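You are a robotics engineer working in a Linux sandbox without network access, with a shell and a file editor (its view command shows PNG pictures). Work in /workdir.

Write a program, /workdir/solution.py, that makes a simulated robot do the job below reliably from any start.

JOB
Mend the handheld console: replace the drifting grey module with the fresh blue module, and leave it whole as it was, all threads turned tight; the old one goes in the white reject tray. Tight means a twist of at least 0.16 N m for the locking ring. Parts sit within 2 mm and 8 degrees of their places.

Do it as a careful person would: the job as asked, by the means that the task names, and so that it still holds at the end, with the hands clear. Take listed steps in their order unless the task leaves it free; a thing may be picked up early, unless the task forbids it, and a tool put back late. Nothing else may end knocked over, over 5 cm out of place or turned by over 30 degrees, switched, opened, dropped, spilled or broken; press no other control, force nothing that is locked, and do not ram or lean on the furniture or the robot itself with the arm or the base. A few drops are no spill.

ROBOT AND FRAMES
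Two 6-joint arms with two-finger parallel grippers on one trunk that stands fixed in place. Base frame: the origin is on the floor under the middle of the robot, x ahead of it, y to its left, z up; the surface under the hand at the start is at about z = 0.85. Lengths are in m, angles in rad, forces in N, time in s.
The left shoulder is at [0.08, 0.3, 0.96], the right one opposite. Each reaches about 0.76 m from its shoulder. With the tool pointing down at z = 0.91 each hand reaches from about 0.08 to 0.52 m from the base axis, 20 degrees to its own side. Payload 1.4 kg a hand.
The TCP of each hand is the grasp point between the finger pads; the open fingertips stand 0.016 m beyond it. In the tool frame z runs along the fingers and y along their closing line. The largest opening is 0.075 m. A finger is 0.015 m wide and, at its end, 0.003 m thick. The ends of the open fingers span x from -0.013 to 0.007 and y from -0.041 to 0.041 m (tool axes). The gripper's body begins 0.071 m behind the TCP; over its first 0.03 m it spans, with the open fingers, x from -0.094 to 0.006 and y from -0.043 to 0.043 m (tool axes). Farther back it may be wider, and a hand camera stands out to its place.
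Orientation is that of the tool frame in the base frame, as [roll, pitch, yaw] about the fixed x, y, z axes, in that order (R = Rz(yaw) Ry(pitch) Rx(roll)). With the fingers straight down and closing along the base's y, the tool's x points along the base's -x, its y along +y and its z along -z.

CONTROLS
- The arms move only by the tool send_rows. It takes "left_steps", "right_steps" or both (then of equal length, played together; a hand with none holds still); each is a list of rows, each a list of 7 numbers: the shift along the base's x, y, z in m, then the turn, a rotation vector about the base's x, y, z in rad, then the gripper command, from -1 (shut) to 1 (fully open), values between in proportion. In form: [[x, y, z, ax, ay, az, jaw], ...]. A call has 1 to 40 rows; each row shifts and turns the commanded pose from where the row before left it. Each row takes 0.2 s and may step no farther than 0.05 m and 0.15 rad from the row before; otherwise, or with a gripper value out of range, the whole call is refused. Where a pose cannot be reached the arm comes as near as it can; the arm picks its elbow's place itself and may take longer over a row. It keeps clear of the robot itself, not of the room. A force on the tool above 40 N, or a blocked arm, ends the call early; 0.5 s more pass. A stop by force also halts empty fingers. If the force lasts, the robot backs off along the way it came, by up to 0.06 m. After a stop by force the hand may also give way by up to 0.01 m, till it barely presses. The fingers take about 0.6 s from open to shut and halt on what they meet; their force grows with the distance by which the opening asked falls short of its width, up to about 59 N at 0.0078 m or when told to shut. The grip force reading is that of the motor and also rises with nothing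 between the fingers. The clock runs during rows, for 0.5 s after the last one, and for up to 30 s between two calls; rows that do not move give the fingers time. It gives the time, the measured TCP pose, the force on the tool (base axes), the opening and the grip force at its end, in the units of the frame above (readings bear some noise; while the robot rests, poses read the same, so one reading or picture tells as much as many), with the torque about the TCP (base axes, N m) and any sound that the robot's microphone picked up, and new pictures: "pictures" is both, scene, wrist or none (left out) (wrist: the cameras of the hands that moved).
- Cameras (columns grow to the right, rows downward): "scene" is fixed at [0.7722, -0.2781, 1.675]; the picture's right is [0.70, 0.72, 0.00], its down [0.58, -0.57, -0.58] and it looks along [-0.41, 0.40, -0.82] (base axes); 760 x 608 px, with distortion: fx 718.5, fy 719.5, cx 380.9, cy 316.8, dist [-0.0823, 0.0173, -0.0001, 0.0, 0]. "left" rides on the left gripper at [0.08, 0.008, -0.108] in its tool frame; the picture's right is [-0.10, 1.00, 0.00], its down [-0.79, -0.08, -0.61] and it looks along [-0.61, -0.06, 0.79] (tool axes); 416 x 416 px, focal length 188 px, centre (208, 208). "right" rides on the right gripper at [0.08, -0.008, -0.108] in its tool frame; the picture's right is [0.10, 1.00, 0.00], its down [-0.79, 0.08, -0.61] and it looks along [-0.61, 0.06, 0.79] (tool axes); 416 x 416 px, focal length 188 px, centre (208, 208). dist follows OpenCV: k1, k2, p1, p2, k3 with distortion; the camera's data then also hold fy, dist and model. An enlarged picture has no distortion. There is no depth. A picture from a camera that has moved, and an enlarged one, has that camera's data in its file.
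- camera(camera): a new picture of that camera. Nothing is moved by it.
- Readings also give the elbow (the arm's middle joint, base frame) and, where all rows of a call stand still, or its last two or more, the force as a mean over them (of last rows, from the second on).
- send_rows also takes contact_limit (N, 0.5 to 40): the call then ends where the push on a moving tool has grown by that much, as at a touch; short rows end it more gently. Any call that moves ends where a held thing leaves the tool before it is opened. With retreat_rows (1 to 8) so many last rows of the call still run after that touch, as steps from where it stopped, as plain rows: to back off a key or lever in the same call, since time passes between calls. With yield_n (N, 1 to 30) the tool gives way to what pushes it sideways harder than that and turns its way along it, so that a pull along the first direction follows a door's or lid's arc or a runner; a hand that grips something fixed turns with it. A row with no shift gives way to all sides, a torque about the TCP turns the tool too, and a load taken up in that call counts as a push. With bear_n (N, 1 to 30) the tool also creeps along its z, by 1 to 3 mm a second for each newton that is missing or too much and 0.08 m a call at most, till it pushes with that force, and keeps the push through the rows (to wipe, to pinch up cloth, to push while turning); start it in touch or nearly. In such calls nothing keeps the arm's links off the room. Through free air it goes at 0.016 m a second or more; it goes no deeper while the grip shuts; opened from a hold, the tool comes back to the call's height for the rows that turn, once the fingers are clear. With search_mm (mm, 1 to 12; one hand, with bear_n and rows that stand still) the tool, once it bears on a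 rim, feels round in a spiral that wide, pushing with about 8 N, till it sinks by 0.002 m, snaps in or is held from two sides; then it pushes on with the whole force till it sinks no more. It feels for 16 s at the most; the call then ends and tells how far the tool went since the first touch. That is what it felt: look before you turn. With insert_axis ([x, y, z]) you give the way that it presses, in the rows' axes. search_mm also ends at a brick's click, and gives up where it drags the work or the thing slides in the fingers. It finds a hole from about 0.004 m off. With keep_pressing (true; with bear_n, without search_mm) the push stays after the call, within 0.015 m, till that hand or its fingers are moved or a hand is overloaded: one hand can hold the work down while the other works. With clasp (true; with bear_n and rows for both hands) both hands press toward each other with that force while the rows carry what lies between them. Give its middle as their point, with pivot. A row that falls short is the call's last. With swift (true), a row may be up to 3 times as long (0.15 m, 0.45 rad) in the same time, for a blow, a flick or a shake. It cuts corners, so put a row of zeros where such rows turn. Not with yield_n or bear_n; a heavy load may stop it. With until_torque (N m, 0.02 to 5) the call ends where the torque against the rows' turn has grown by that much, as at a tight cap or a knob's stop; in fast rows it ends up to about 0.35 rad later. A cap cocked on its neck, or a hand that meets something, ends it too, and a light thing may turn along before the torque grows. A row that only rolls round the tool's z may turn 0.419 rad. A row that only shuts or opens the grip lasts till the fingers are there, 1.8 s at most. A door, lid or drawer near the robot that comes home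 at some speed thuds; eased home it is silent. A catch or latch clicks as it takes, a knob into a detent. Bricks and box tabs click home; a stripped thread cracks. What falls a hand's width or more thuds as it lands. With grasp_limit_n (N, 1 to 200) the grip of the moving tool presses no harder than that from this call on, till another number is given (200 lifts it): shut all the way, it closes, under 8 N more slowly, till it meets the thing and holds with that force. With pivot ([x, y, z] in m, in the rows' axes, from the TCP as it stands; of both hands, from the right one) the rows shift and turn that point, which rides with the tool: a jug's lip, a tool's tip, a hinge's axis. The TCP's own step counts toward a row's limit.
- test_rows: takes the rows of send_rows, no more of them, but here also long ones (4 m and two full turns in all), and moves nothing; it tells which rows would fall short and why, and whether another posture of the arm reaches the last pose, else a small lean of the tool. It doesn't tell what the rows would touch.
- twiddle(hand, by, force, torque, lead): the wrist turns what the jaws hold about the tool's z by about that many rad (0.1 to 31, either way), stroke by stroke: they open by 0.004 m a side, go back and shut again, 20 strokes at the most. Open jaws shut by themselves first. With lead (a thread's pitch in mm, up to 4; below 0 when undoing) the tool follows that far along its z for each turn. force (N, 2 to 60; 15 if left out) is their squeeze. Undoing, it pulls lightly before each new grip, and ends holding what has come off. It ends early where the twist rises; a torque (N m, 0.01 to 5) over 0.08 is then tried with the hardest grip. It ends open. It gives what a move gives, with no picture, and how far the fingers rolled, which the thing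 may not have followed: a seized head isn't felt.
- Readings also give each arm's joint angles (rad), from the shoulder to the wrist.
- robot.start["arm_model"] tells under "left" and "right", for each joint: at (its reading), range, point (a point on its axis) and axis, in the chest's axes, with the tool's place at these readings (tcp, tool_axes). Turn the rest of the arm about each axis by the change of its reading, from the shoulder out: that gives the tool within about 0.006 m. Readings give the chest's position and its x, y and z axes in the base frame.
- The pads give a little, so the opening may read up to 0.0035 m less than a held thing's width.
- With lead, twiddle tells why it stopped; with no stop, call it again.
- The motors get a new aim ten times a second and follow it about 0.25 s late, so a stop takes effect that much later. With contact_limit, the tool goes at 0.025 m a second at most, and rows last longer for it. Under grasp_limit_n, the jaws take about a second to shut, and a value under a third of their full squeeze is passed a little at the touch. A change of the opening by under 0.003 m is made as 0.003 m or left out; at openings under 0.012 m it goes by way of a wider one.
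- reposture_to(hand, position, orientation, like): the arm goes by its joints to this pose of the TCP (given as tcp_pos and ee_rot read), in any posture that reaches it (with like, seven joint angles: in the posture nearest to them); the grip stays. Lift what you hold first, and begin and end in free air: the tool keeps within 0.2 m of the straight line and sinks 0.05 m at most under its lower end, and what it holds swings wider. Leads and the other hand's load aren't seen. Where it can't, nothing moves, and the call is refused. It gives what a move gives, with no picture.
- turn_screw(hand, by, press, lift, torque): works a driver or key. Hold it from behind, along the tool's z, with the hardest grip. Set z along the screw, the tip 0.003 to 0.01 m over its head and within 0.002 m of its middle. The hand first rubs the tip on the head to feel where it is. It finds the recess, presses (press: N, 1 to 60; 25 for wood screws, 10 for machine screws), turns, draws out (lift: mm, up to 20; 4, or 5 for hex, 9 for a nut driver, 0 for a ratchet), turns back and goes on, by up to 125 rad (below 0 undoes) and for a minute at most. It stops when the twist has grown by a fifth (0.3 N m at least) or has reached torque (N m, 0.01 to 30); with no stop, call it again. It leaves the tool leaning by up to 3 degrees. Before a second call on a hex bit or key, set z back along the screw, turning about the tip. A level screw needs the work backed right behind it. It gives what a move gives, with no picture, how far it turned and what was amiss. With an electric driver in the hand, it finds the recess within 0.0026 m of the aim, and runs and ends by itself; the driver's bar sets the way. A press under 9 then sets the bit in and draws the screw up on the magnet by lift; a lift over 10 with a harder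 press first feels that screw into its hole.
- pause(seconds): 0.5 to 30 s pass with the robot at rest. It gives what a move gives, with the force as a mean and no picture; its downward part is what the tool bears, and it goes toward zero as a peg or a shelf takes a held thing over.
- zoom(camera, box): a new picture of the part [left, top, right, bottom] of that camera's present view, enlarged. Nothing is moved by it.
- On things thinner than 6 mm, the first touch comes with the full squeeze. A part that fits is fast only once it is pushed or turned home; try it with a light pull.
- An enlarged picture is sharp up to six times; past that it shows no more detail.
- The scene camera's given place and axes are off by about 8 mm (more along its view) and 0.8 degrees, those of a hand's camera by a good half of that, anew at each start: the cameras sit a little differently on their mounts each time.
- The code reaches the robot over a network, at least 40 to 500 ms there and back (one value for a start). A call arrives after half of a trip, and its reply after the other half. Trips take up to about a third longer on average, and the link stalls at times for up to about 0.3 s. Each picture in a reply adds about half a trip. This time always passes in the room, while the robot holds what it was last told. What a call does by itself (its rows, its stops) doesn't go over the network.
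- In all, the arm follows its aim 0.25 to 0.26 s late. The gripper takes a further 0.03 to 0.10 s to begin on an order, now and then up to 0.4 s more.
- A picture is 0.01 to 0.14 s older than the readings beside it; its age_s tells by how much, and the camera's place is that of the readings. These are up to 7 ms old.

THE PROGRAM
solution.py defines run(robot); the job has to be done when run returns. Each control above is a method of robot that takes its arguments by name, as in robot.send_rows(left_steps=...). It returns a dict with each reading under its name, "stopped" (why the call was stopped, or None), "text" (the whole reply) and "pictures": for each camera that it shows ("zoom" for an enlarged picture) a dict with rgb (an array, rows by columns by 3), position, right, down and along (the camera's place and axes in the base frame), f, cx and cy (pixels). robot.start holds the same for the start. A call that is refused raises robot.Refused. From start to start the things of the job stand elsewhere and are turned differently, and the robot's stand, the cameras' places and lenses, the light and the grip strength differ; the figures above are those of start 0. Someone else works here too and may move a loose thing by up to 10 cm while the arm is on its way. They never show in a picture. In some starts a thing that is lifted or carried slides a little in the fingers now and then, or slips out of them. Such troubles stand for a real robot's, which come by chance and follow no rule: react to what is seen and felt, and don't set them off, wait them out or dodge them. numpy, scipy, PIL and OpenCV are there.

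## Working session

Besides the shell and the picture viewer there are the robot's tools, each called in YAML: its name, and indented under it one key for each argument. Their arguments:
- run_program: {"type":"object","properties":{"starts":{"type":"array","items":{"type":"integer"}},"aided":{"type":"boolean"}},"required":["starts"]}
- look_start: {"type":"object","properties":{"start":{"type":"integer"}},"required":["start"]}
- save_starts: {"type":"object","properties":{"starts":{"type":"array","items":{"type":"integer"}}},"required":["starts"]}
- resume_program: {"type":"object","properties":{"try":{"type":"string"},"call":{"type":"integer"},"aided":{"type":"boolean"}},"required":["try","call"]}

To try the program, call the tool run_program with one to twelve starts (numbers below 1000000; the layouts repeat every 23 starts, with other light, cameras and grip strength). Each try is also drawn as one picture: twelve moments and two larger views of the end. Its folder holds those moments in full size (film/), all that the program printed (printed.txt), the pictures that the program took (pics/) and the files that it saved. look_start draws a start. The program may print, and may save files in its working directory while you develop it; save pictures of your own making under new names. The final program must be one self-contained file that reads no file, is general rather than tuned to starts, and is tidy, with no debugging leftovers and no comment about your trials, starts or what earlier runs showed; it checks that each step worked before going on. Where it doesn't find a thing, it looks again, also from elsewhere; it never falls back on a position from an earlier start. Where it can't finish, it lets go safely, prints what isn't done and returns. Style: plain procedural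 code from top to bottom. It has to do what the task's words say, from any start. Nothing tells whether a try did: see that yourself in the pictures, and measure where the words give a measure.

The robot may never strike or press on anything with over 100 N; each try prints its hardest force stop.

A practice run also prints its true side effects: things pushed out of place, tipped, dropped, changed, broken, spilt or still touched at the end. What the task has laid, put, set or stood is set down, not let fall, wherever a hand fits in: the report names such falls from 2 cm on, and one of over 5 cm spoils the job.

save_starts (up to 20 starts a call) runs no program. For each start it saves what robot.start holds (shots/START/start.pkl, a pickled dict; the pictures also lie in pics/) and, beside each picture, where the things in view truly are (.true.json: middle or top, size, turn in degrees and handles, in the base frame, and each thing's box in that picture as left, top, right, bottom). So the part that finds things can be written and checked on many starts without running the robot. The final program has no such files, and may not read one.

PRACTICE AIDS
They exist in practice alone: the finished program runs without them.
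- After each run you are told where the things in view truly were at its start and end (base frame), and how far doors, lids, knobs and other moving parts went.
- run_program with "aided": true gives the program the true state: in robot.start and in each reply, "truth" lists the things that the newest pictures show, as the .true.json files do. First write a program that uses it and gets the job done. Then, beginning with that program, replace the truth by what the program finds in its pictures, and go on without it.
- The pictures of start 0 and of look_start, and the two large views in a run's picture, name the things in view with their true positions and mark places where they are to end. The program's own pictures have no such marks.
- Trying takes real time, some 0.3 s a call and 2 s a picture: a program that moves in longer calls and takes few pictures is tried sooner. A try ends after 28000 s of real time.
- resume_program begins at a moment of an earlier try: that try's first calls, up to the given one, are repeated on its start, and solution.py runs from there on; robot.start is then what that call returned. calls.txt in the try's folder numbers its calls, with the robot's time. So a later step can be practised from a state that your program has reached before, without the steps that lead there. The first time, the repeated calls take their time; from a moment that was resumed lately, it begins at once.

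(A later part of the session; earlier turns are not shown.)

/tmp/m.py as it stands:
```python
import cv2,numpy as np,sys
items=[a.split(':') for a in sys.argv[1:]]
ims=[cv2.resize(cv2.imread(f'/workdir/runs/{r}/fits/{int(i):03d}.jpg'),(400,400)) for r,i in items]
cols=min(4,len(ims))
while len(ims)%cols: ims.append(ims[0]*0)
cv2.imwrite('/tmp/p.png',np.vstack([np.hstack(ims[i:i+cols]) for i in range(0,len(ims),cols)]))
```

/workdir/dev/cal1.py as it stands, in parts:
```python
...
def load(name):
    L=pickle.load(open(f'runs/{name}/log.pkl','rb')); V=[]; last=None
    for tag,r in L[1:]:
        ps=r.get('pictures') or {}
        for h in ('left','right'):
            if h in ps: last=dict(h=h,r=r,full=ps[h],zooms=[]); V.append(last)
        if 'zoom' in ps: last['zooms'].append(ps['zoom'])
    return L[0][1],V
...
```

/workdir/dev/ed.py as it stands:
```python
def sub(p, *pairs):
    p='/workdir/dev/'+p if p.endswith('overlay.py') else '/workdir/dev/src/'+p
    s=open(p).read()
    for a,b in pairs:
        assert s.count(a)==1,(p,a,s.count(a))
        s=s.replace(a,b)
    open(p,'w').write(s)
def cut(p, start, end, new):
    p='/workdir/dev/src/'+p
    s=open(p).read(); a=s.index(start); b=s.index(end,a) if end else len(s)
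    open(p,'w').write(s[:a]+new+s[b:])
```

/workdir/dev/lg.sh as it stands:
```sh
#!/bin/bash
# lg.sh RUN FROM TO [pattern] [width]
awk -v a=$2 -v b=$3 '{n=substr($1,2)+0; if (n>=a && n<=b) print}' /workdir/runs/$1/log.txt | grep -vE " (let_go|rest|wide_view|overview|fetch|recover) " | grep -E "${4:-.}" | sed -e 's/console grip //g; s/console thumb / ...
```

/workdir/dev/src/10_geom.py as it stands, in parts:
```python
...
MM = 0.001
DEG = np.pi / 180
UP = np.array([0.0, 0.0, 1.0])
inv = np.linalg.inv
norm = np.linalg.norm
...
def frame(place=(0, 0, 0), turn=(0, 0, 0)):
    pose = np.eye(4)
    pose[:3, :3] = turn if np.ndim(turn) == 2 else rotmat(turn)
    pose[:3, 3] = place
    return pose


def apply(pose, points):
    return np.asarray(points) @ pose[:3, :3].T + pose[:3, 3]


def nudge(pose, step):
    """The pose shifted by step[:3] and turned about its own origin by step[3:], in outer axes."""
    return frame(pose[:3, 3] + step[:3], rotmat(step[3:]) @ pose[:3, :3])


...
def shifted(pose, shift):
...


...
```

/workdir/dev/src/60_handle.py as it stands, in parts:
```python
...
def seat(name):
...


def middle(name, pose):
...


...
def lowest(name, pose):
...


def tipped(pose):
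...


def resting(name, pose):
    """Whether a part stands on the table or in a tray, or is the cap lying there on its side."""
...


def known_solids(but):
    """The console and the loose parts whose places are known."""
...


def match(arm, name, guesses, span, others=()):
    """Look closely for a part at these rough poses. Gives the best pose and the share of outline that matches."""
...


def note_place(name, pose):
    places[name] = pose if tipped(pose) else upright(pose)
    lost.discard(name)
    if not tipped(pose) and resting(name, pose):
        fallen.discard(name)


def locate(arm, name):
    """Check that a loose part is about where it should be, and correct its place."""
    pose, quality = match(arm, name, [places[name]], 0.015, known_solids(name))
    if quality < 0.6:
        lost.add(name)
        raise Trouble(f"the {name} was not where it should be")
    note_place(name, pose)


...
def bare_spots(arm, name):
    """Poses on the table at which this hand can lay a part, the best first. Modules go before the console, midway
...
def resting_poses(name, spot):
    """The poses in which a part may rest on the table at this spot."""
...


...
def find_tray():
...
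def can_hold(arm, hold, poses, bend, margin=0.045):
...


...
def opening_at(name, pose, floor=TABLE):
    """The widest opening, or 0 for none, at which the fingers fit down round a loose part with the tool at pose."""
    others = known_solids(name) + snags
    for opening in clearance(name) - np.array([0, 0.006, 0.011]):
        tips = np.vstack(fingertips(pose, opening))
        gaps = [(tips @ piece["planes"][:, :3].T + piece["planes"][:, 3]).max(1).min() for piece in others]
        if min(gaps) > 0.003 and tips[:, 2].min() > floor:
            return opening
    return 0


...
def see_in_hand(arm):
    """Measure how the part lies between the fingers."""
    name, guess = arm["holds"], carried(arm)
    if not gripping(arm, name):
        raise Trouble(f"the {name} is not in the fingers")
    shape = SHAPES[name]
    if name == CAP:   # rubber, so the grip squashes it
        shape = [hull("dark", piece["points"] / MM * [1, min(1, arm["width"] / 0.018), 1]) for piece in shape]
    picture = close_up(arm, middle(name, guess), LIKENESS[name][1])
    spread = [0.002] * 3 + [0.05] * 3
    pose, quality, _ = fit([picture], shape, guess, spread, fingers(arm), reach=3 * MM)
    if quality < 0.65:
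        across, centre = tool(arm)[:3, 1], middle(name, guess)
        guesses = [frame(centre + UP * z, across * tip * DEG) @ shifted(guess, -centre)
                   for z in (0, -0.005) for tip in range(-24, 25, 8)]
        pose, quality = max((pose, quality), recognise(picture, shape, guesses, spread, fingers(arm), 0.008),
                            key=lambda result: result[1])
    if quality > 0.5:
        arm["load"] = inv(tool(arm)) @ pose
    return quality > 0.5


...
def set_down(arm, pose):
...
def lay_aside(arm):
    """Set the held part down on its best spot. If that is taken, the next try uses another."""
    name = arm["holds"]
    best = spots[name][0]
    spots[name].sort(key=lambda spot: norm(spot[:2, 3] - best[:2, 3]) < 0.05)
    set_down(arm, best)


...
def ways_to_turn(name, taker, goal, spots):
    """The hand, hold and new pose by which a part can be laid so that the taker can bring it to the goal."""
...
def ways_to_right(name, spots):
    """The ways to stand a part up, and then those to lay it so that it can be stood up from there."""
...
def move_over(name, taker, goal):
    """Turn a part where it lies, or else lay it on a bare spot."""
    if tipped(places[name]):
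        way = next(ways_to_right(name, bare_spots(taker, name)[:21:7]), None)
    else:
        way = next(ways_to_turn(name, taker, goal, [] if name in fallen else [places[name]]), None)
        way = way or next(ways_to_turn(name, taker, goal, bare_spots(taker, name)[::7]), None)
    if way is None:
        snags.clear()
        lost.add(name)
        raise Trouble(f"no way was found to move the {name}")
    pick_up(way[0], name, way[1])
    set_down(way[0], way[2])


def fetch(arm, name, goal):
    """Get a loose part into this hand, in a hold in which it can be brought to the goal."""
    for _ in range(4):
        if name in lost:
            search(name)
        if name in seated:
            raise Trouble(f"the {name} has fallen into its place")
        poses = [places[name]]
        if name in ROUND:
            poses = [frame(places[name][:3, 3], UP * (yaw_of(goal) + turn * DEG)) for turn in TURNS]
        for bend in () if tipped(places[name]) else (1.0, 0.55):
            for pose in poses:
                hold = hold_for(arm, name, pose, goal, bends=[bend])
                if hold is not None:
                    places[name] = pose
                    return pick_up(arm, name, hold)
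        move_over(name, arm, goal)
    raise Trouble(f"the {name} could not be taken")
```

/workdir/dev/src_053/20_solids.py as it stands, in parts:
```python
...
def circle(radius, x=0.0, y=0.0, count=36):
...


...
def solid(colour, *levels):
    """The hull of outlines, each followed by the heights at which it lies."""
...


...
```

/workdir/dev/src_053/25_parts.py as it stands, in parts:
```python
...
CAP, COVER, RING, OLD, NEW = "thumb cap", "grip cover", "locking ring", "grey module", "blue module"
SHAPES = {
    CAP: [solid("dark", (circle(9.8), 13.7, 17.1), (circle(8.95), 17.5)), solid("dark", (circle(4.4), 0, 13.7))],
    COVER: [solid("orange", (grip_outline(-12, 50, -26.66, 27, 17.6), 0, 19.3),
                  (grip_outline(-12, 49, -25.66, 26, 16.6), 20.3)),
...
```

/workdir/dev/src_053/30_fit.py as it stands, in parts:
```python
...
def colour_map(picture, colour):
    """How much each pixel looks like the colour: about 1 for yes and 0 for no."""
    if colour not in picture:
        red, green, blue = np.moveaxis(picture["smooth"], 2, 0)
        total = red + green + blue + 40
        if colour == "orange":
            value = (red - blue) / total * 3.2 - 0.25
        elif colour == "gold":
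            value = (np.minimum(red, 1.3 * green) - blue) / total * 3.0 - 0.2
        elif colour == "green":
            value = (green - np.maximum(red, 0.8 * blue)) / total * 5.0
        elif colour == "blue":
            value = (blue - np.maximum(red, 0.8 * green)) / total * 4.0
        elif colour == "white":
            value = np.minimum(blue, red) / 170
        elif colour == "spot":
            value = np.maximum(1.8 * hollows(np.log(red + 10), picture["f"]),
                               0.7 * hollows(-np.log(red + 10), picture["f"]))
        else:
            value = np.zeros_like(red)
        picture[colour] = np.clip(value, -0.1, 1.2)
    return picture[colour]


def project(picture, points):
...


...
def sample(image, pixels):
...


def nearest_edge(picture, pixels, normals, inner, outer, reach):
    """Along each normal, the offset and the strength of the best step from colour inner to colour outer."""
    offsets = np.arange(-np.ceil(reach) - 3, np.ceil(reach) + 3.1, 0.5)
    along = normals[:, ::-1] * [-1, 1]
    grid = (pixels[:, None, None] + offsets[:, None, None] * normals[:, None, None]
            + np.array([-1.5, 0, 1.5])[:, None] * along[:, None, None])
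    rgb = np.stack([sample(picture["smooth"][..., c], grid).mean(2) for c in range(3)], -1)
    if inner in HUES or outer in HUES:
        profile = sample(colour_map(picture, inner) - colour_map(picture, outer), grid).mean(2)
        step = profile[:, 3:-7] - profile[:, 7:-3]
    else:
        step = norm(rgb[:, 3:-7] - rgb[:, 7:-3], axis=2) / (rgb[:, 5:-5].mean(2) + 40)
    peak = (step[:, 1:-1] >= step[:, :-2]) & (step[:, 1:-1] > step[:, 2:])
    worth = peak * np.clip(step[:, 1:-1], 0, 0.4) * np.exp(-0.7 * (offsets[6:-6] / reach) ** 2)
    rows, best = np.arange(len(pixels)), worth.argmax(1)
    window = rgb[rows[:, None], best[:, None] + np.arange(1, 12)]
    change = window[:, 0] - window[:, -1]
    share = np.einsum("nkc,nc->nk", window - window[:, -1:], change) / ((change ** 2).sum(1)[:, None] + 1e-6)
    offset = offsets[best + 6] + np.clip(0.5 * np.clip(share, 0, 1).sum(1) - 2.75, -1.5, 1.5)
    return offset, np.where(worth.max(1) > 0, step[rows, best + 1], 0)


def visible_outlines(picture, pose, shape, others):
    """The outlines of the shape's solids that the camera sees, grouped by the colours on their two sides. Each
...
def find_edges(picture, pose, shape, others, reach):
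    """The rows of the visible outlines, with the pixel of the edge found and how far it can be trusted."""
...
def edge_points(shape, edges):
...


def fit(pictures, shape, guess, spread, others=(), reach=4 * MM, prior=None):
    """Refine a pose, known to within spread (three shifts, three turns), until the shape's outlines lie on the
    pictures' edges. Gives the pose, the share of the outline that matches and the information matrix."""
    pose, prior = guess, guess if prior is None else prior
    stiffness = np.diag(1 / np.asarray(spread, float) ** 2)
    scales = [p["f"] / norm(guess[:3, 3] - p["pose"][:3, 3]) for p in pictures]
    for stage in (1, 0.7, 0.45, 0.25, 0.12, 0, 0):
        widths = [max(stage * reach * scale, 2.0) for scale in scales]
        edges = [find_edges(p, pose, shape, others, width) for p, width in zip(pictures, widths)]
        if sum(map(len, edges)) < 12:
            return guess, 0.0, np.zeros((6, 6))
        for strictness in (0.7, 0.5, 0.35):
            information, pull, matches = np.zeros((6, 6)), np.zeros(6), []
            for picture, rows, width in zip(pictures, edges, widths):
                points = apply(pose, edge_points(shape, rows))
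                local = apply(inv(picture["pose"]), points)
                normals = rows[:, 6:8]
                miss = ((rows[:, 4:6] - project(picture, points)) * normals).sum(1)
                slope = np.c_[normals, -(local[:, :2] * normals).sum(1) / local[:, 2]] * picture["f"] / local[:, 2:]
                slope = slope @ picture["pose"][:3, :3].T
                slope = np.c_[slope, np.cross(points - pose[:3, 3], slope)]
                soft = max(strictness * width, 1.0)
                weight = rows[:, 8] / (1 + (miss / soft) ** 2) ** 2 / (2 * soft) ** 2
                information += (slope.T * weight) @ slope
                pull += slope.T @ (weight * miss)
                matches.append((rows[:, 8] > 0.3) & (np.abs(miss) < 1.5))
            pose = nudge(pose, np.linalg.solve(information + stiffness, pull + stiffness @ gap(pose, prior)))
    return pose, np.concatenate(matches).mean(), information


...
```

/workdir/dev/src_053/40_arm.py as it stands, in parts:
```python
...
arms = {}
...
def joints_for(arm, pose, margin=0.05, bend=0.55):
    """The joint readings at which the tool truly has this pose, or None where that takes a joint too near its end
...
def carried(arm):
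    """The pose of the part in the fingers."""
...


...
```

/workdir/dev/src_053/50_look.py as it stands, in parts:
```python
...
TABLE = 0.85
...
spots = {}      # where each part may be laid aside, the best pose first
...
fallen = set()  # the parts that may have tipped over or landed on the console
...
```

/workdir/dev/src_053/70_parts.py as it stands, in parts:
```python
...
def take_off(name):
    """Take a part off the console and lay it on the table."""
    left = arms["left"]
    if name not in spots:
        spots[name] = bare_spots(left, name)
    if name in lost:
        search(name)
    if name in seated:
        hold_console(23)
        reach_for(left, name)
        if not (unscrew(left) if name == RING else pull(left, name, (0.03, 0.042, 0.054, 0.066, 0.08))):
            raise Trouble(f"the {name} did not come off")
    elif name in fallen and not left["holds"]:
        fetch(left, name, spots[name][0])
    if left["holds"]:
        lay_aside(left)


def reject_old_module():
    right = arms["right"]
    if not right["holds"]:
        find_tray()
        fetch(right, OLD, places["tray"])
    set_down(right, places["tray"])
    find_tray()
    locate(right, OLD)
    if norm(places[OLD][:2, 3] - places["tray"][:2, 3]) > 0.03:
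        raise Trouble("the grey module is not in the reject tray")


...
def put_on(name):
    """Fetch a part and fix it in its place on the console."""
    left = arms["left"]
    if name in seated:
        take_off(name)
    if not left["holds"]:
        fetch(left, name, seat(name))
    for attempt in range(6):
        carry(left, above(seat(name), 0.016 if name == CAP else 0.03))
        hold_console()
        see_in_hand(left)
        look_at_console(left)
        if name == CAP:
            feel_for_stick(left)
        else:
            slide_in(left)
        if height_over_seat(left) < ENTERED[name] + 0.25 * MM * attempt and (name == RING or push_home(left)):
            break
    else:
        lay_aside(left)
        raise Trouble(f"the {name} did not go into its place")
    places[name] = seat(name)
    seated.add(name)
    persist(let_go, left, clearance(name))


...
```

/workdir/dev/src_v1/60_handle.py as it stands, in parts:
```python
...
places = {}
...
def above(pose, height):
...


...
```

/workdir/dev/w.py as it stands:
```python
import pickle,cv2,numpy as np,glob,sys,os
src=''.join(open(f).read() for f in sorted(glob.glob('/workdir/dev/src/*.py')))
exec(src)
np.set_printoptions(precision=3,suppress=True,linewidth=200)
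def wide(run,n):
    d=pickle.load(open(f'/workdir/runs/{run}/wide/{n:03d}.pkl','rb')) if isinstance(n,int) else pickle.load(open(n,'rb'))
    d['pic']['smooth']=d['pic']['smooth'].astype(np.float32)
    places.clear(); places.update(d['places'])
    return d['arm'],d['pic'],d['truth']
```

```bash
cd /workdir; dev/lg.sh 056_start4 89 112 "." 210 | grep -v "hints\|rec#" | head -40; dev/lg.sh 056_start7 100 400 "TROUBLE|note_place|take_hold|see_in_hand|set_down" 200 | head -30
```

```text
[89 144] note_place thumb cap (512.4 413.4 854.2 | -0.1 65.5 158.6) | cap [516, 422, 858] y-103.0 t64; used thumb cap [828, 40, 859] y-90.0 t0(old)
[89 144] search ['thumb cap'] None
[90 148] travel l pads [455. 408.1 985. ] w 74.6 F -0.3 err (0.3 -0.5 0.0 | -0.0 0.0 -0.2)
[91 148] wide_view
[91 148] bare_spots 119 (463.8 437.2 850.0 | 0.0 0.0 -0.6)
[92 152] travel l pads [498.9 417.5 899.8] w 74.6 F -0.7 err (-0.4 -1.1 -0.9 | -0.2 0.1 0.2)
[93 152] note_place thumb cap (519.3 415.9 854.0 | -0.1 65.6 158.3) | cap [516, 422, 858] y-103.0 t64; used thumb cap [828, 40, 859] y-90.0 t0(old)
[93 152] locate thumb cap True (519.3 415.9 854.0 | -0.1 65.6 158.3) | cap [516, 422, 858] y-103.0 t64; used thumb cap [828, 40, 859] y-90.0 t0(old)
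[95 158] move l pads [504. 420. 861.7] w 37.4 F 0.6 err (-2.1 -1.1 1.3 | -0.3 0.2 -0.0)
[96 160] take_hold l pads [507.1 422.2 863.6] w 10.9 F 0.2
[97 162] move l pads [509.2 423.2 877.9] w 10.9 F -0.1 err (2.1 0.9 -0.7 | 0.0 -0.3 0.1)
[98 162] fit#40 shape2 q=0.35 (522.8 418.7 871.4 | 0.2 66.5 158.5) d(0.3 0.6 -0.3 | -0.5 0.2 -0.3)
[98 162] see_in_hand True l pads [509.2 423.2 877.9] w 10.9 F -0.1 part (519.9 418.4 875.7 | 114.2 88.9 -87.0) hold (-2.3 -0.6 11.7 | -0.2 44.0 178.3) | cap [517, 424, 872] y-104.0 t66; used thumb cap [828, 40,
[99 169] carry l pads [463.1 435.5 873.3] w 10.9 F 0.9 part (462.5 437.7 861.6 | 0.5 0.4 89.6) err (-1.3 0.5 -0.4 | -0.4 0.5 -0.3)
[100 169] fit#42 shape2 q=0.73 (462.6 437.7 862.1 | 0.3 0.4 90.1) d(0.1 -0.1 0.5 | 0.0 -0.1 0.5)
[100 169] see_in_hand True l pads [463.1 435.5 873.3] w 10.9 F 0.9 part (462.6 437.7 862.1 | 0.3 0.4 90.1) hold (-2.2 -0.5 11.2 | -0.4 44.0 177.8) | cap [473, 442, 873] y-167.0 t24; used thumb cap [828, 40, 859
[101 170] !! TROUBLE in set_down : something was in the way of the thumb cap | blue module [559, 213, 861] y93.0 t0(old); cover [470, 211, 874] y-90.0 t0(old); cap [473, 442, 873] y-167.0 t24(old); console [470
[103 174] travel r pads [ 357.3 -319.3 960.3] w 74.9 F -1.8 err (-2.6 0.6 0.4 | 0.2 0.5 0.3)
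[104 175] !! TROUBLE in carry : the left hand cannot reach [0.466 0.208 0.914] | blue module [559, 213, 861] y93.0 t0(old); cover [470, 211, 874] y-90.0 t0(old); cap [473, 442, 873] y-167.0 t24(old); console [4
[106 177] !! TROUBLE in carry : the left hand cannot reach [0.466 0.208 0.914] | blue module [559, 213, 861] y93.0 t0(old); cover [470, 211, 874] y-90.0 t0(old); cap [473, 442, 873] y-167.0 t24(old); console [4
[108 179] !! TROUBLE in carry : the left hand cannot reach [0.466 0.208 0.914] | blue module [559, 213, 861] y93.0 t0(old); cover [470, 211, 874] y-90.0 t0(old); cap [473, 442, 873] y-167.0 t24(old); console [4
[110 181] !! TROUBLE in carry : the left hand cannot reach [0.466 0.208 0.914] | blue module [559, 213, 861] y93.0 t0(old); cover [470, 211, 874] y-90.0 t0(old); cap [473, 442, 873] y-167.0 t24(old); console [4
[112 183] !! TROUBLE in carry : the left hand cannot reach [0.466 0.208 0.914] | blue module [559, 213, 861] y93.0 t0(old); cover [470, 211, 874] y-90.0 t0(old); cap [473, 442, 873] y-167.0 t24(old); console [4
[131 247] note_place thumb cap (483.9 300.0 853.7 | -0.0 66.0 -95.9) | cap [478, 296, 858] y-75.0 t64; used thumb cap [828, -60, 859] y-90.0 t0(old)
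[135 259] note_place thumb cap (480.7 304.0 854.0 | -0.0 65.9 -95.6) | cap [478, 296, 858] y-75.0 t64; used thumb cap [828, -60, 859] y-90.0 t0(old)
[141 273] !! TROUBLE in take_hold : the fingers did not shut on the thumb cap | blue module [461, 326, 861] y-71.0 t0(old); cover [470, 111, 874] y-90.0 t0(old); cap [478, 296, 858] y-75.0 t64(old); c
[150 291] note_place thumb cap (501.3 297.1 854.0 | 0.1 66.1 177.2) | cap [489, 298, 858] y-100.0 t66; used thumb cap [828, -60, 859] y-90.0 t0(old)
[154 300] note_place thumb cap (499.1 295.9 854.1 | 0.2 66.1 176.3) | cap [489, 298, 858] y-100.0 t66; used thumb cap [828, -60, 859] y-90.0 t0(old)
[157 309] take_hold l pads [486.4 296.5 862.6] w 11.3 F 2.2
[159 311] see_in_hand True l pads [486.7 297. 877.2] w 10.5 F -0.3 part (507.9 293.5 866.3 | 2.1 66.9 178.2) hold (-1.6 -2.0 24.0 | 0.2 20.0 179.5) | cap [492, 297, 872] y-98.0 t66; used thumb cap [82
[161 318] see_in_hand True l pads [509.5 354.3 885. ] w 10.5 F -0.5 part (507.8 348.8 862.4 | 0.6 24.2 89.1) hold (-4.2 -1.3 22.9 | 0.8 43.9 -179.2) | cap [505, 359, 875] y172.0 t1; used thumb cap [82
[165 326] !! TROUBLE in locate : the thumb cap was not where it should be | blue module [461, 326, 861] y-71.0 t0; cover [470, 111, 874] y-90.0 t0; cap [515, 358, 858] y141.0 t66; console [470, 20, 87
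[214 406] note_place thumb cap (516.3 360.1 854.2 | 0.3 66.0 -66.2) | cap [515, 358, 858] y141.0 t66; used thumb cap [828, -60, 859] y-90.0 t0(old)
[218 420] !! TROUBLE in locate : the thumb cap was not where it should be | blue module [461, 326, 861] y-71.0 t0; cover [470, 111, 874] y-90.0 t0; cap [515, 358, 858] y141.0 t66; console [470, 20, 87
[263 485] note_place thumb cap (518.3 360.4 856.9 | 4.5 65.7 -58.6) | cap [515, 358, 858] y141.0 t66; used thumb cap [828, -60, 859] y-90.0 t0(old)
[267 505] !! TROUBLE in locate : the thumb cap was not where it should be | blue module [461, 326, 861] y-71.0 t0; cover [470, 111, 874] y-90.0 t0; cap [515, 358, 858] y141.0 t66; console [470, 20, 87
[310 562] note_place thumb cap (517.8 360.3 856.9 | -0.3 66.3 -63.4) | cap [515, 358, 858] y141.0 t66; used thumb cap [828, -60, 859] y-90.0 t0(old)
[314 586] note_place thumb cap (514.0 366.4 856.5 | 0.0 66.9 -66.0) | cap [515, 358, 858] y141.0 t66; used thumb cap [828, -60, 859] y-90.0 t0(old)
[317 596] take_hold l pads [520.1 353. 861.9] w 11.3 F 0.2
[319 598] see_in_hand True l pads [520.2 353. 876.9] w 11.3 F -0.8 part (512.7 366.2 870.0 | -3.4 68.7 -69.9) hold (-1.0 1.5 16.5 | -1.9 -76.8 3.5) | cap [514, 360, 874] y132.0 t67; used thumb cap [82
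[321 602] see_in_hand True l pads [518.3 291.4 874.1] w 11.3 F -1.2 part (516.7 305.6 866.0 | -4.4 67.8 -94.5) hold (-2.2 1.5 16.2 | -2.1 -78.3 4.9) | cap [514, 300, 871] y110.0 t64; used thumb cap [8
[325 609] note_place thumb cap (519.1 308.3 855.4 | 0.3 66.9 -89.9) | cap [516, 300, 858] y117.0 t66; used thumb cap [828, -60, 859] y-90.0 t0(old)
[325 609] set_down (517.3 305.5 854.0 | -0.3 66.3 -90.3)
[329 621] !! TROUBLE in locate : the thumb cap was not where it should be | blue module [461, 326, 861] y-71.0 t0; cover [470, 111, 874] y-90.0 t0; cap [516, 300, 858] y117.0 t66; console [470, 20, 87
[347 652] note_place thumb cap (522.7 302.2 854.6 | -0.1 65.3 -93.1) | cap [516, 300, 858] y117.0 t66; used thumb cap [828, -60, 859] y-90.0 t0(old)
[351 664] !! TROUBLE in locate : the thumb cap was not where it should be | blue module [461, 326, 861] y-71.0 t0; cover [470, 111, 874] y-90.0 t0; cap [516, 300, 858] y117.0 t66; console [470, 20, 87
```

```bash
cd /workdir; dev/lg.sh 056_start7 157 165 "#" 150;  python3 /tmp/m.py 056_start4:40 056_start4:41 056_start4:42 $(dev/lg.sh 056_start7 157 165 "#" 150 | sed -E 's/.*#([0-9]+).*/056_start7:\1/')
```

```text
[159 311] fit#66 shape2 q=0.33 (500.9 295.9 870.0 | 0.2 67.4 176.5) d(-0.0 -0.2 -1.1 | 0.1 -0.5 0.1)
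[159 311] rec#67 shape2 q=0.63 (507.9 293.5 866.3 | 2.1 66.9 178.2) d(6.1 -2.5 -9.2 | 1.0 24.0 -0.2)
[161 318] fit#68 shape2 q=0.52 (507.3 356.1 861.4 | 0.4 0.0 89.8) d(-0.0 0.2 0.3 | 0.1 0.1 -0.1)
[161 318] rec#69 shape2 q=0.65 (507.8 348.8 862.4 | 0.6 24.2 89.1) d(0.5 -2.7 0.4 | 0.0 0.0 -0.9)
[165 326] rec#70 thumbcap q=0.30 (519.4 348.0 850.0 | 0.0 0.0 90.9) d(12.3 -7.8 -0.0 | -0.0 0.0 0.6)
```

View /tmp/p.png

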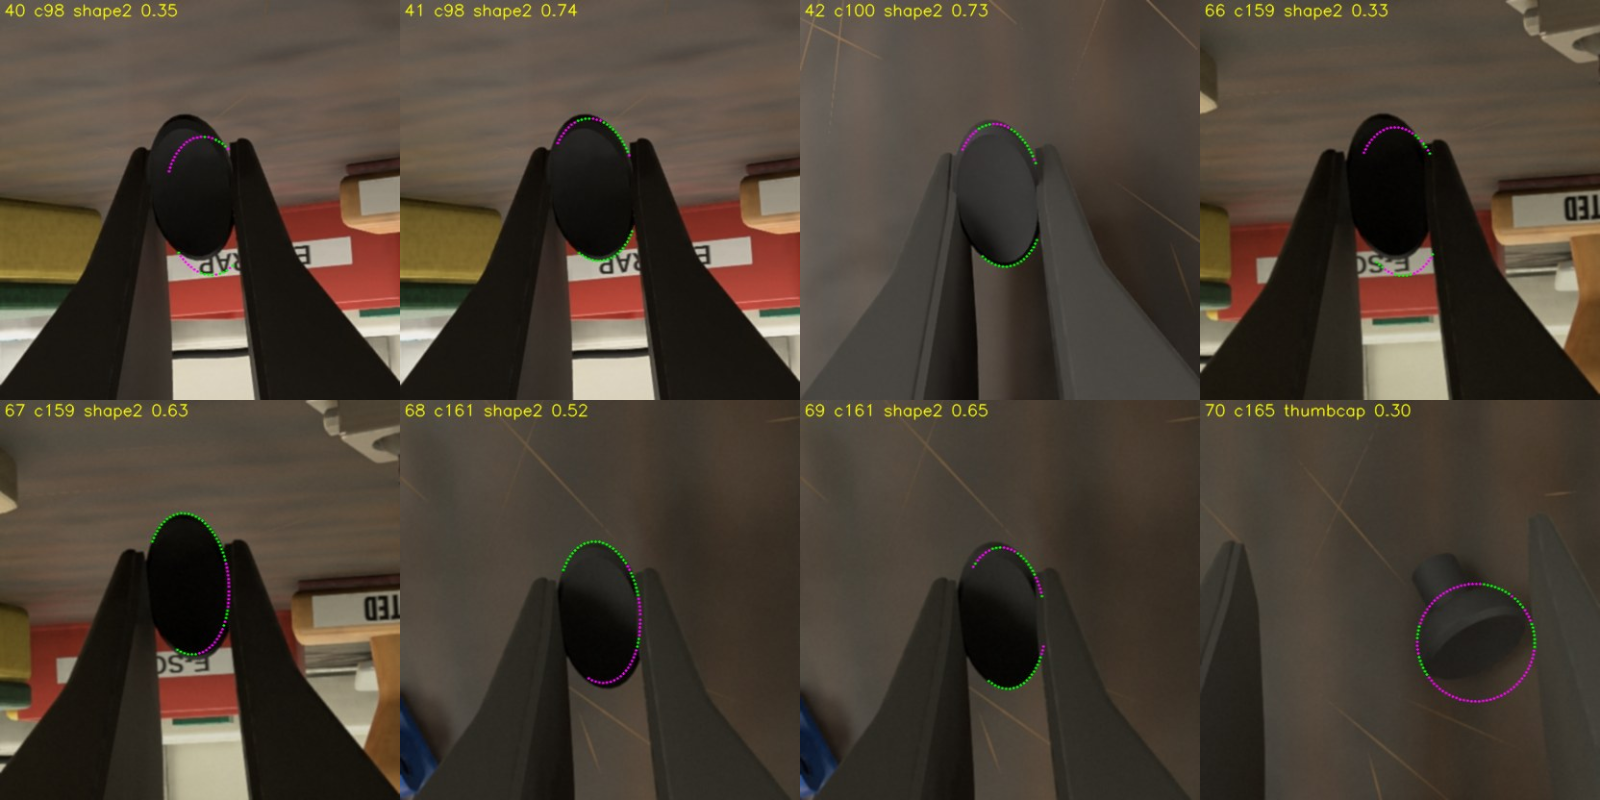

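```bash
cd /workdir; cat > /tmp/c.py <<'E'
exec(open('/workdir/dev/w.py').read())
new=[solid("dark", (circle(9.8), 13.7, 17.1), (circle(8.95), 17.5)), solid("dark", (circle(4.4), 0, 13.7)), solid("dark",(circle(4.4),9.6),(circle(8.2),13.7))]
ims=[]
for s,n in (('0',17),('0',29),('7',17),('42',17),('7',37),('4',38)):
    d=pickle.load(open(f'/workdir/runs/056_start{s}/fits/{n:03d}.pkl','rb')); p=d['pic']; p['smooth']=p['smooth'].astype(np.float32)
    c=project(p,middle(CAP,d['T'])); h=int(0.016*p['f']/norm(d['T'][:3,3]-p['pose'][:3,3])); x,y=(c-h).astype(int); k=520/(2*h)
    im=cv2.resize(np.clip((p['smooth'][y:y+2*h,x:x+2*h,::-1]-15)*2.6,0,255).astype(np.uint8),(520,520),interpolation=cv2.INTER_CUBIC)
    for _,_,r in visible_outlines(p,d['T'],new,[]):
        for q in r[:,4:6]: cv2.circle(im,tuple(((q-[x,y])*k).astype(int).tolist()),1,(0,255,0),-1)
    ims.append(im)
cv2.imwrite('/tmp/p.png',np.vstack([np.hstack(ims[:3]),np.hstack(ims[3:])]))
E
python3 /tmp/c.py
```

```text
(no output)
```

View /tmp/p.png

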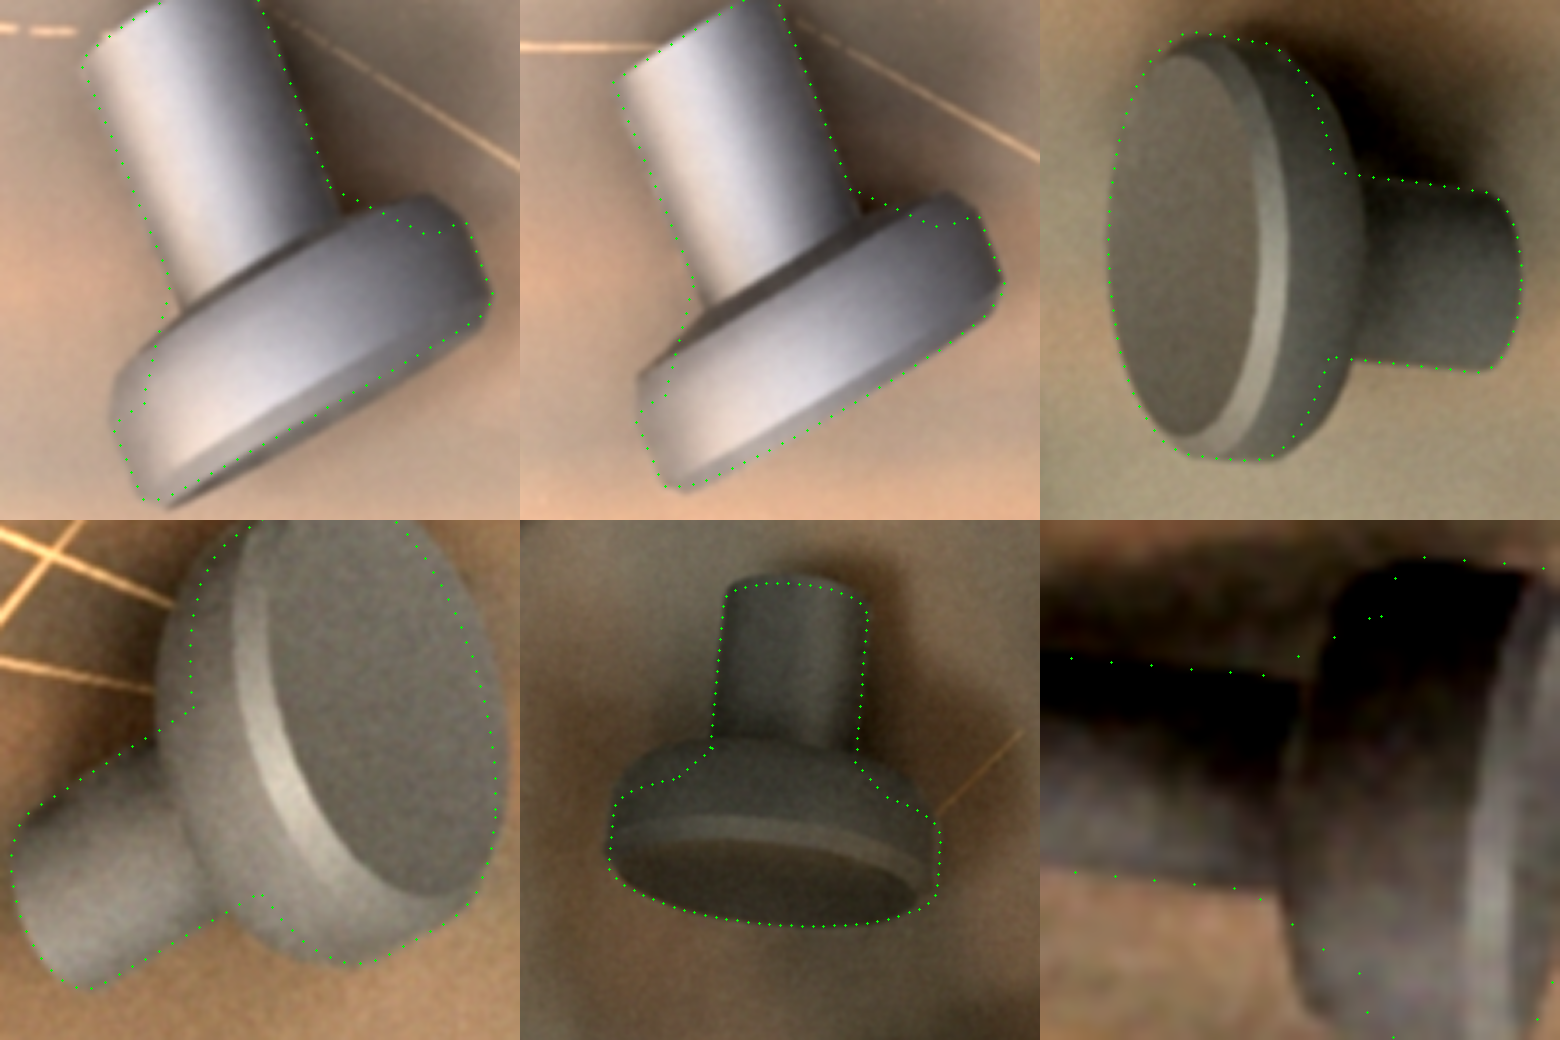

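```bash
cd /workdir; cat > /tmp/e.py <<'E'
import sys; sys.path.insert(0,'/workdir/dev')
from ed import *
sub('30_fit.py',
("""        elif colour == "spot":
""","""        elif colour == "rubber":
            value = np.clip(np.minimum(4 - np.ptp(picture["smooth"], axis=2) / total * 36, 4 - total / 130), 0, 1)
        elif colour == "spot":
"""),
("""    return offset, np.where(worth.max(1) > 0, step[rows, best + 1], 0)
""","""    strength = np.where(worth.max(1) > 0, step[rows, best + 1], 0)
    if (inner, outer) == ("dark", "plain"):   # even a faint edge counts, but only with black rubber inside it
        strength *= 2 * sample(colour_map(picture, "rubber"), pixels + (offset[:, None] - 3) * normals)
    return offset, strength
"""),
("    return pose, np.concatenate(matches).mean(), information\n","    matches = np.concatenate(matches)\n    return pose, matches.sum() / max(len(matches), 40), information\n"))
E
python3 /tmp/e.py; cat > /tmp/c2.py <<'E'
exec(open('/workdir/dev/w.py').read())
ids={'0':[17,29,65,73,85,121,129],'7':[17,26,37,38,44,50,63,65,71,76,77,107,140],'42':[17,26,61,62,71,105,115],'4':[28,38]}
data=[]
for s,l in ids.items():
    for n in l:
        d=pickle.load(open(f'/workdir/runs/056_start{s}/fits/{n:03d}.pkl','rb')); d['pic']['smooth']=d['pic']['smooth'].astype(np.float32); data.append(d)
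def shape(x):
    rs,z0,r0,z1,z2,r3,z3=x
    return [solid("dark",(circle(r0),z0),(circle(9.8),z1,z2),(circle(r3),z3)),solid("dark",(circle(rs),0,z0))]
x=np.array([4.2,11.8,9.0,13.7,16.6,8.8,17.6])
for it in range(6):
    sh=shape(x); R=[];J=[];qs=[]
    for d in data:
        p=d['pic']
        T,q,_=fit([p],sh,d['T'],[0.005,0.005,0.002,0.02,0.02,0.1],d['others'],reach=1.5*MM); qs.append(q)
        e=find_edges(p,T,sh,d['others'],2.5)
        def miss(sh,T): return ((e[:,4:6]-project(p,apply(T,edge_points(sh,e))))*e[:,6:8]).sum(1)
        m=miss(sh,T); w=np.sqrt(e[:,8])/(1+(m/1.5)**2)
        Js=np.stack([(miss(shape(x+0.01*v),T)-m)/0.01 for v in np.eye(7)],1)*w[:,None]
        Jp=np.stack([(miss(sh,nudge(T,1e-5*v))-m)/1e-5 for v in np.eye(6)],1)*w[:,None]
        Jp=np.vstack([Jp,np.diag(1/np.array([0.01,0.01,0.004,0.04,0.04,0.2]))]); Js=np.vstack([Js,np.zeros((6,7))]); r=np.r_[m*w,np.zeros(6)]
        P=np.eye(len(r))-Jp@np.linalg.pinv(Jp)
        R.append(P@r);J.append(P@Js)
    R=np.concatenate(R);J=np.vstack(J)
    print(x,np.mean(qs).round(3),np.min(qs).round(2),np.sqrt(np.diag(inv(J.T@J))))
    x=x-np.linalg.solve(J.T@J+4*np.eye(7),J.T@R)
print(np.round(qs,2))
E
python3 /tmp/c2.py
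```

```text
[ 4.2 11.8  9.  13.7 16.6  8.8 17.6] 0.826 0.67 [0.013 0.046 0.041 0.081 0.059 0.084 0.064]
[ 4.192 11.891  8.958 13.612 16.661  8.954 17.642] 0.847 0.69 [0.014 0.045 0.043 0.073 0.063 0.07  0.059]
[ 4.186 11.928  8.91  13.537 16.642  8.971 17.69 ] 0.848 0.72 [0.013 0.044 0.046 0.063 0.067 0.066 0.057]
[ 4.18  11.938  8.862 13.483 16.612  8.975 17.714] 0.849 0.72 [0.013 0.044 0.049 0.06  0.071 0.061 0.054]
[ 4.17  11.934  8.819 13.446 16.59   8.97  17.727] 0.851 0.73 [0.013 0.045 0.05  0.057 0.073 0.06  0.054]
[ 4.161 11.928  8.789 13.433 16.587  8.965 17.749] 0.849 0.73 [0.013 0.045 0.051 0.056 0.075 0.059 0.054]
[0.82 0.86 0.81 0.9  0.86 0.84 0.87 0.89 0.93 0.86 0.89 0.8  0.9  0.75 0.99 0.88 0.84 0.88 0.89 0.88 0.84 0.87 0.85 0.73 0.74 0.73 0.75 0.84 0.94]
```

```bash
cd /workdir; cat > /tmp/e.py <<'E'
import sys; sys.path.insert(0,'/workdir/dev')
from ed import *
sub('25_parts.py',
("""    CAP: [solid("dark", (circle(9.8), 13.7, 17.1), (circle(8.95), 17.5)), solid("dark", (circle(4.4), 0, 13.7))],
""","""    CAP: [solid("dark", (circle(8.9), 11.9, 17.6), (circle(9.8), 13.5, 16.6)), solid("dark", (circle(4.2), 0, 11.9))],
"""))
sub('60_handle.py',
("""    if not tipped(pose) and resting(name, pose):
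        fallen.discard(name)
""","""    fallen.discard(name)
    if tipped(pose) or not resting(name, pose):
        fallen.add(name)
"""),
("""        guesses = [frame(centre + UP * z, across * tip * DEG) @ shifted(guess, -centre)
                   for z in (0, -0.005) for tip in range(-24, 25, 8)]
""","""        tips = [0] if name == CAP and name in fallen else range(-24, 25, 8)   # seen end on, a cap shows no tilt
        guesses = [frame(centre + UP * z, across * tip * DEG) @ shifted(guess, -centre)
                   for z in (0, -0.005) for tip in tips]
"""),
("""    \"\"\"Set the held part down on its best spot. If that is taken, the next try uses another.\"\"\"
    name = arm["holds"]
    best = spots[name][0]
    spots[name].sort(key=lambda spot: norm(spot[:2, 3] - best[:2, 3]) < 0.05)
    set_down(arm, best)
""","""    \"\"\"Set the held part down on the best spot in reach, or else just below the hand. If that spot is taken, the
    next try uses another.\"\"\"
    name, options = arm["holds"], spots.get(arm["holds"], [])
    poses = (spot @ frame(turn=UP * turn * DEG) for spot in options[:40] for turn in range(0, 360, 45))
    best = next((pose for pose in poses if can_hold(arm, inv(arm["load"]), [pose], 0.55)),
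                above(carried(arm), TABLE - lowest(name, carried(arm))))
    options.sort(key=lambda spot: norm(spot[:2, 3] - best[:2, 3]) < 0.05)
    set_down(arm, best)
"""),
("""    if tipped(places[name]):
        way = next(ways_to_right(name, bare_spots(taker, name)[:21:7]), None)
    else:
        way = next(ways_to_turn(name, taker, goal, [] if name in fallen else [places[name]]), None)
        way = way or next(ways_to_turn(name, taker, goal, bare_spots(taker, name)[::7]), None)
    if way is None:
""","""    way = next(ways_to_turn(name, taker, goal, [] if name in fallen else [places[name]]), None)
    if way is None:
        spots[name] = bare_spots(taker, name)
        way = next(ways_to_right(name, spots[name][:21:7]) if tipped(places[name])
                   else ways_to_turn(name, taker, goal, spots[name][::7]), None)
    if way is None:
"""),
("""    for _ in range(4):
        if name in lost:
""","""    if arm["holds"] and joints_for(arm, above(goal, 0.03) @ inv(arm["load"]), 0.03, 0.3) is not None:
        return
    for hand in arms.values():
        if hand["holds"]:
            lay_aside(hand)
    for _ in range(4):
        if name in lost:
"""))
sub('70_parts.py',
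("""    elif name in fallen and not left["holds"]:
""","""    elif name in fallen:
"""),
("""    if not right["holds"]:
        find_tray()
        fetch(right, OLD, places["tray"])
""","""    if not right["holds"] or "tray" not in places:
        find_tray()
    fetch(right, OLD, places["tray"])
"""),
("""    if not left["holds"]:
        fetch(left, name, seat(name))
""","""    fetch(left, name, seat(name))
"""))
E
python3 /tmp/e.py; grep -n "fallen" dev/src/*.py | cut -c1-170
```

```text
dev/src/50_look.py:16:fallen = set()  # the parts that may have tipped over or landed on the console
dev/src/60_handle.py:61:    fallen.discard(name)
dev/src/60_handle.py:63:        fallen.add(name)
dev/src/60_handle.py:120:    free = first_hit(picture, pixels[peaks], [] if name in fallen else known_solids(name))[0] < 0
dev/src/60_handle.py:152:        for spot in [*near[:4], last] if name in fallen else []:
dev/src/60_handle.py:166:        fallen.add(name)
dev/src/60_handle.py:275:        tips = [0] if name == CAP and name in fallen else range(-24, 25, 8)   # seen end on, a cap shows no tilt
dev/src/60_handle.py:319:    if name not in fallen:
dev/src/60_handle.py:346:        fallen.discard(name)
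dev/src/60_handle.py:351:        fallen.add(name)
dev/src/60_handle.py:414:    way = next(ways_to_turn(name, taker, goal, [] if name in fallen else [places[name]]), None)
dev/src/60_handle.py:438:            raise Trouble(f"the {name} has fallen into its place")
dev/src/70_parts.py:71:    elif name in fallen:
dev/src/80_run.py:12:            fallen.add(name)
```

```bash
cd /workdir; cat > /tmp/e.py <<'E'
import sys; sys.path.insert(0,'/workdir/dev')
from ed import *
sub('70_parts.py',("""    if not right["holds"] or "tray" not in places:
""","""    if not right["holds"]:
"""))
sub('60_handle.py',
("""    pose, quality = match(arm, name, [places[name]], 0.015, known_solids(name))
    if quality < 0.6:
""","""    others = known_solids(name)
    pose, quality = match(arm, name, [places[name]], 0.015, others)
    rival = match(arm, name, resting_poses(name, middle(name, pose)), 0.015, others)[1] if 0.6 <= quality < 0.8 else 0
    if quality < max(0.6, rival - 0.15):
"""))
E
python3 /tmp/e.py; dev/build.sh dev/z2.py
```

```text
1777 solution.py
```

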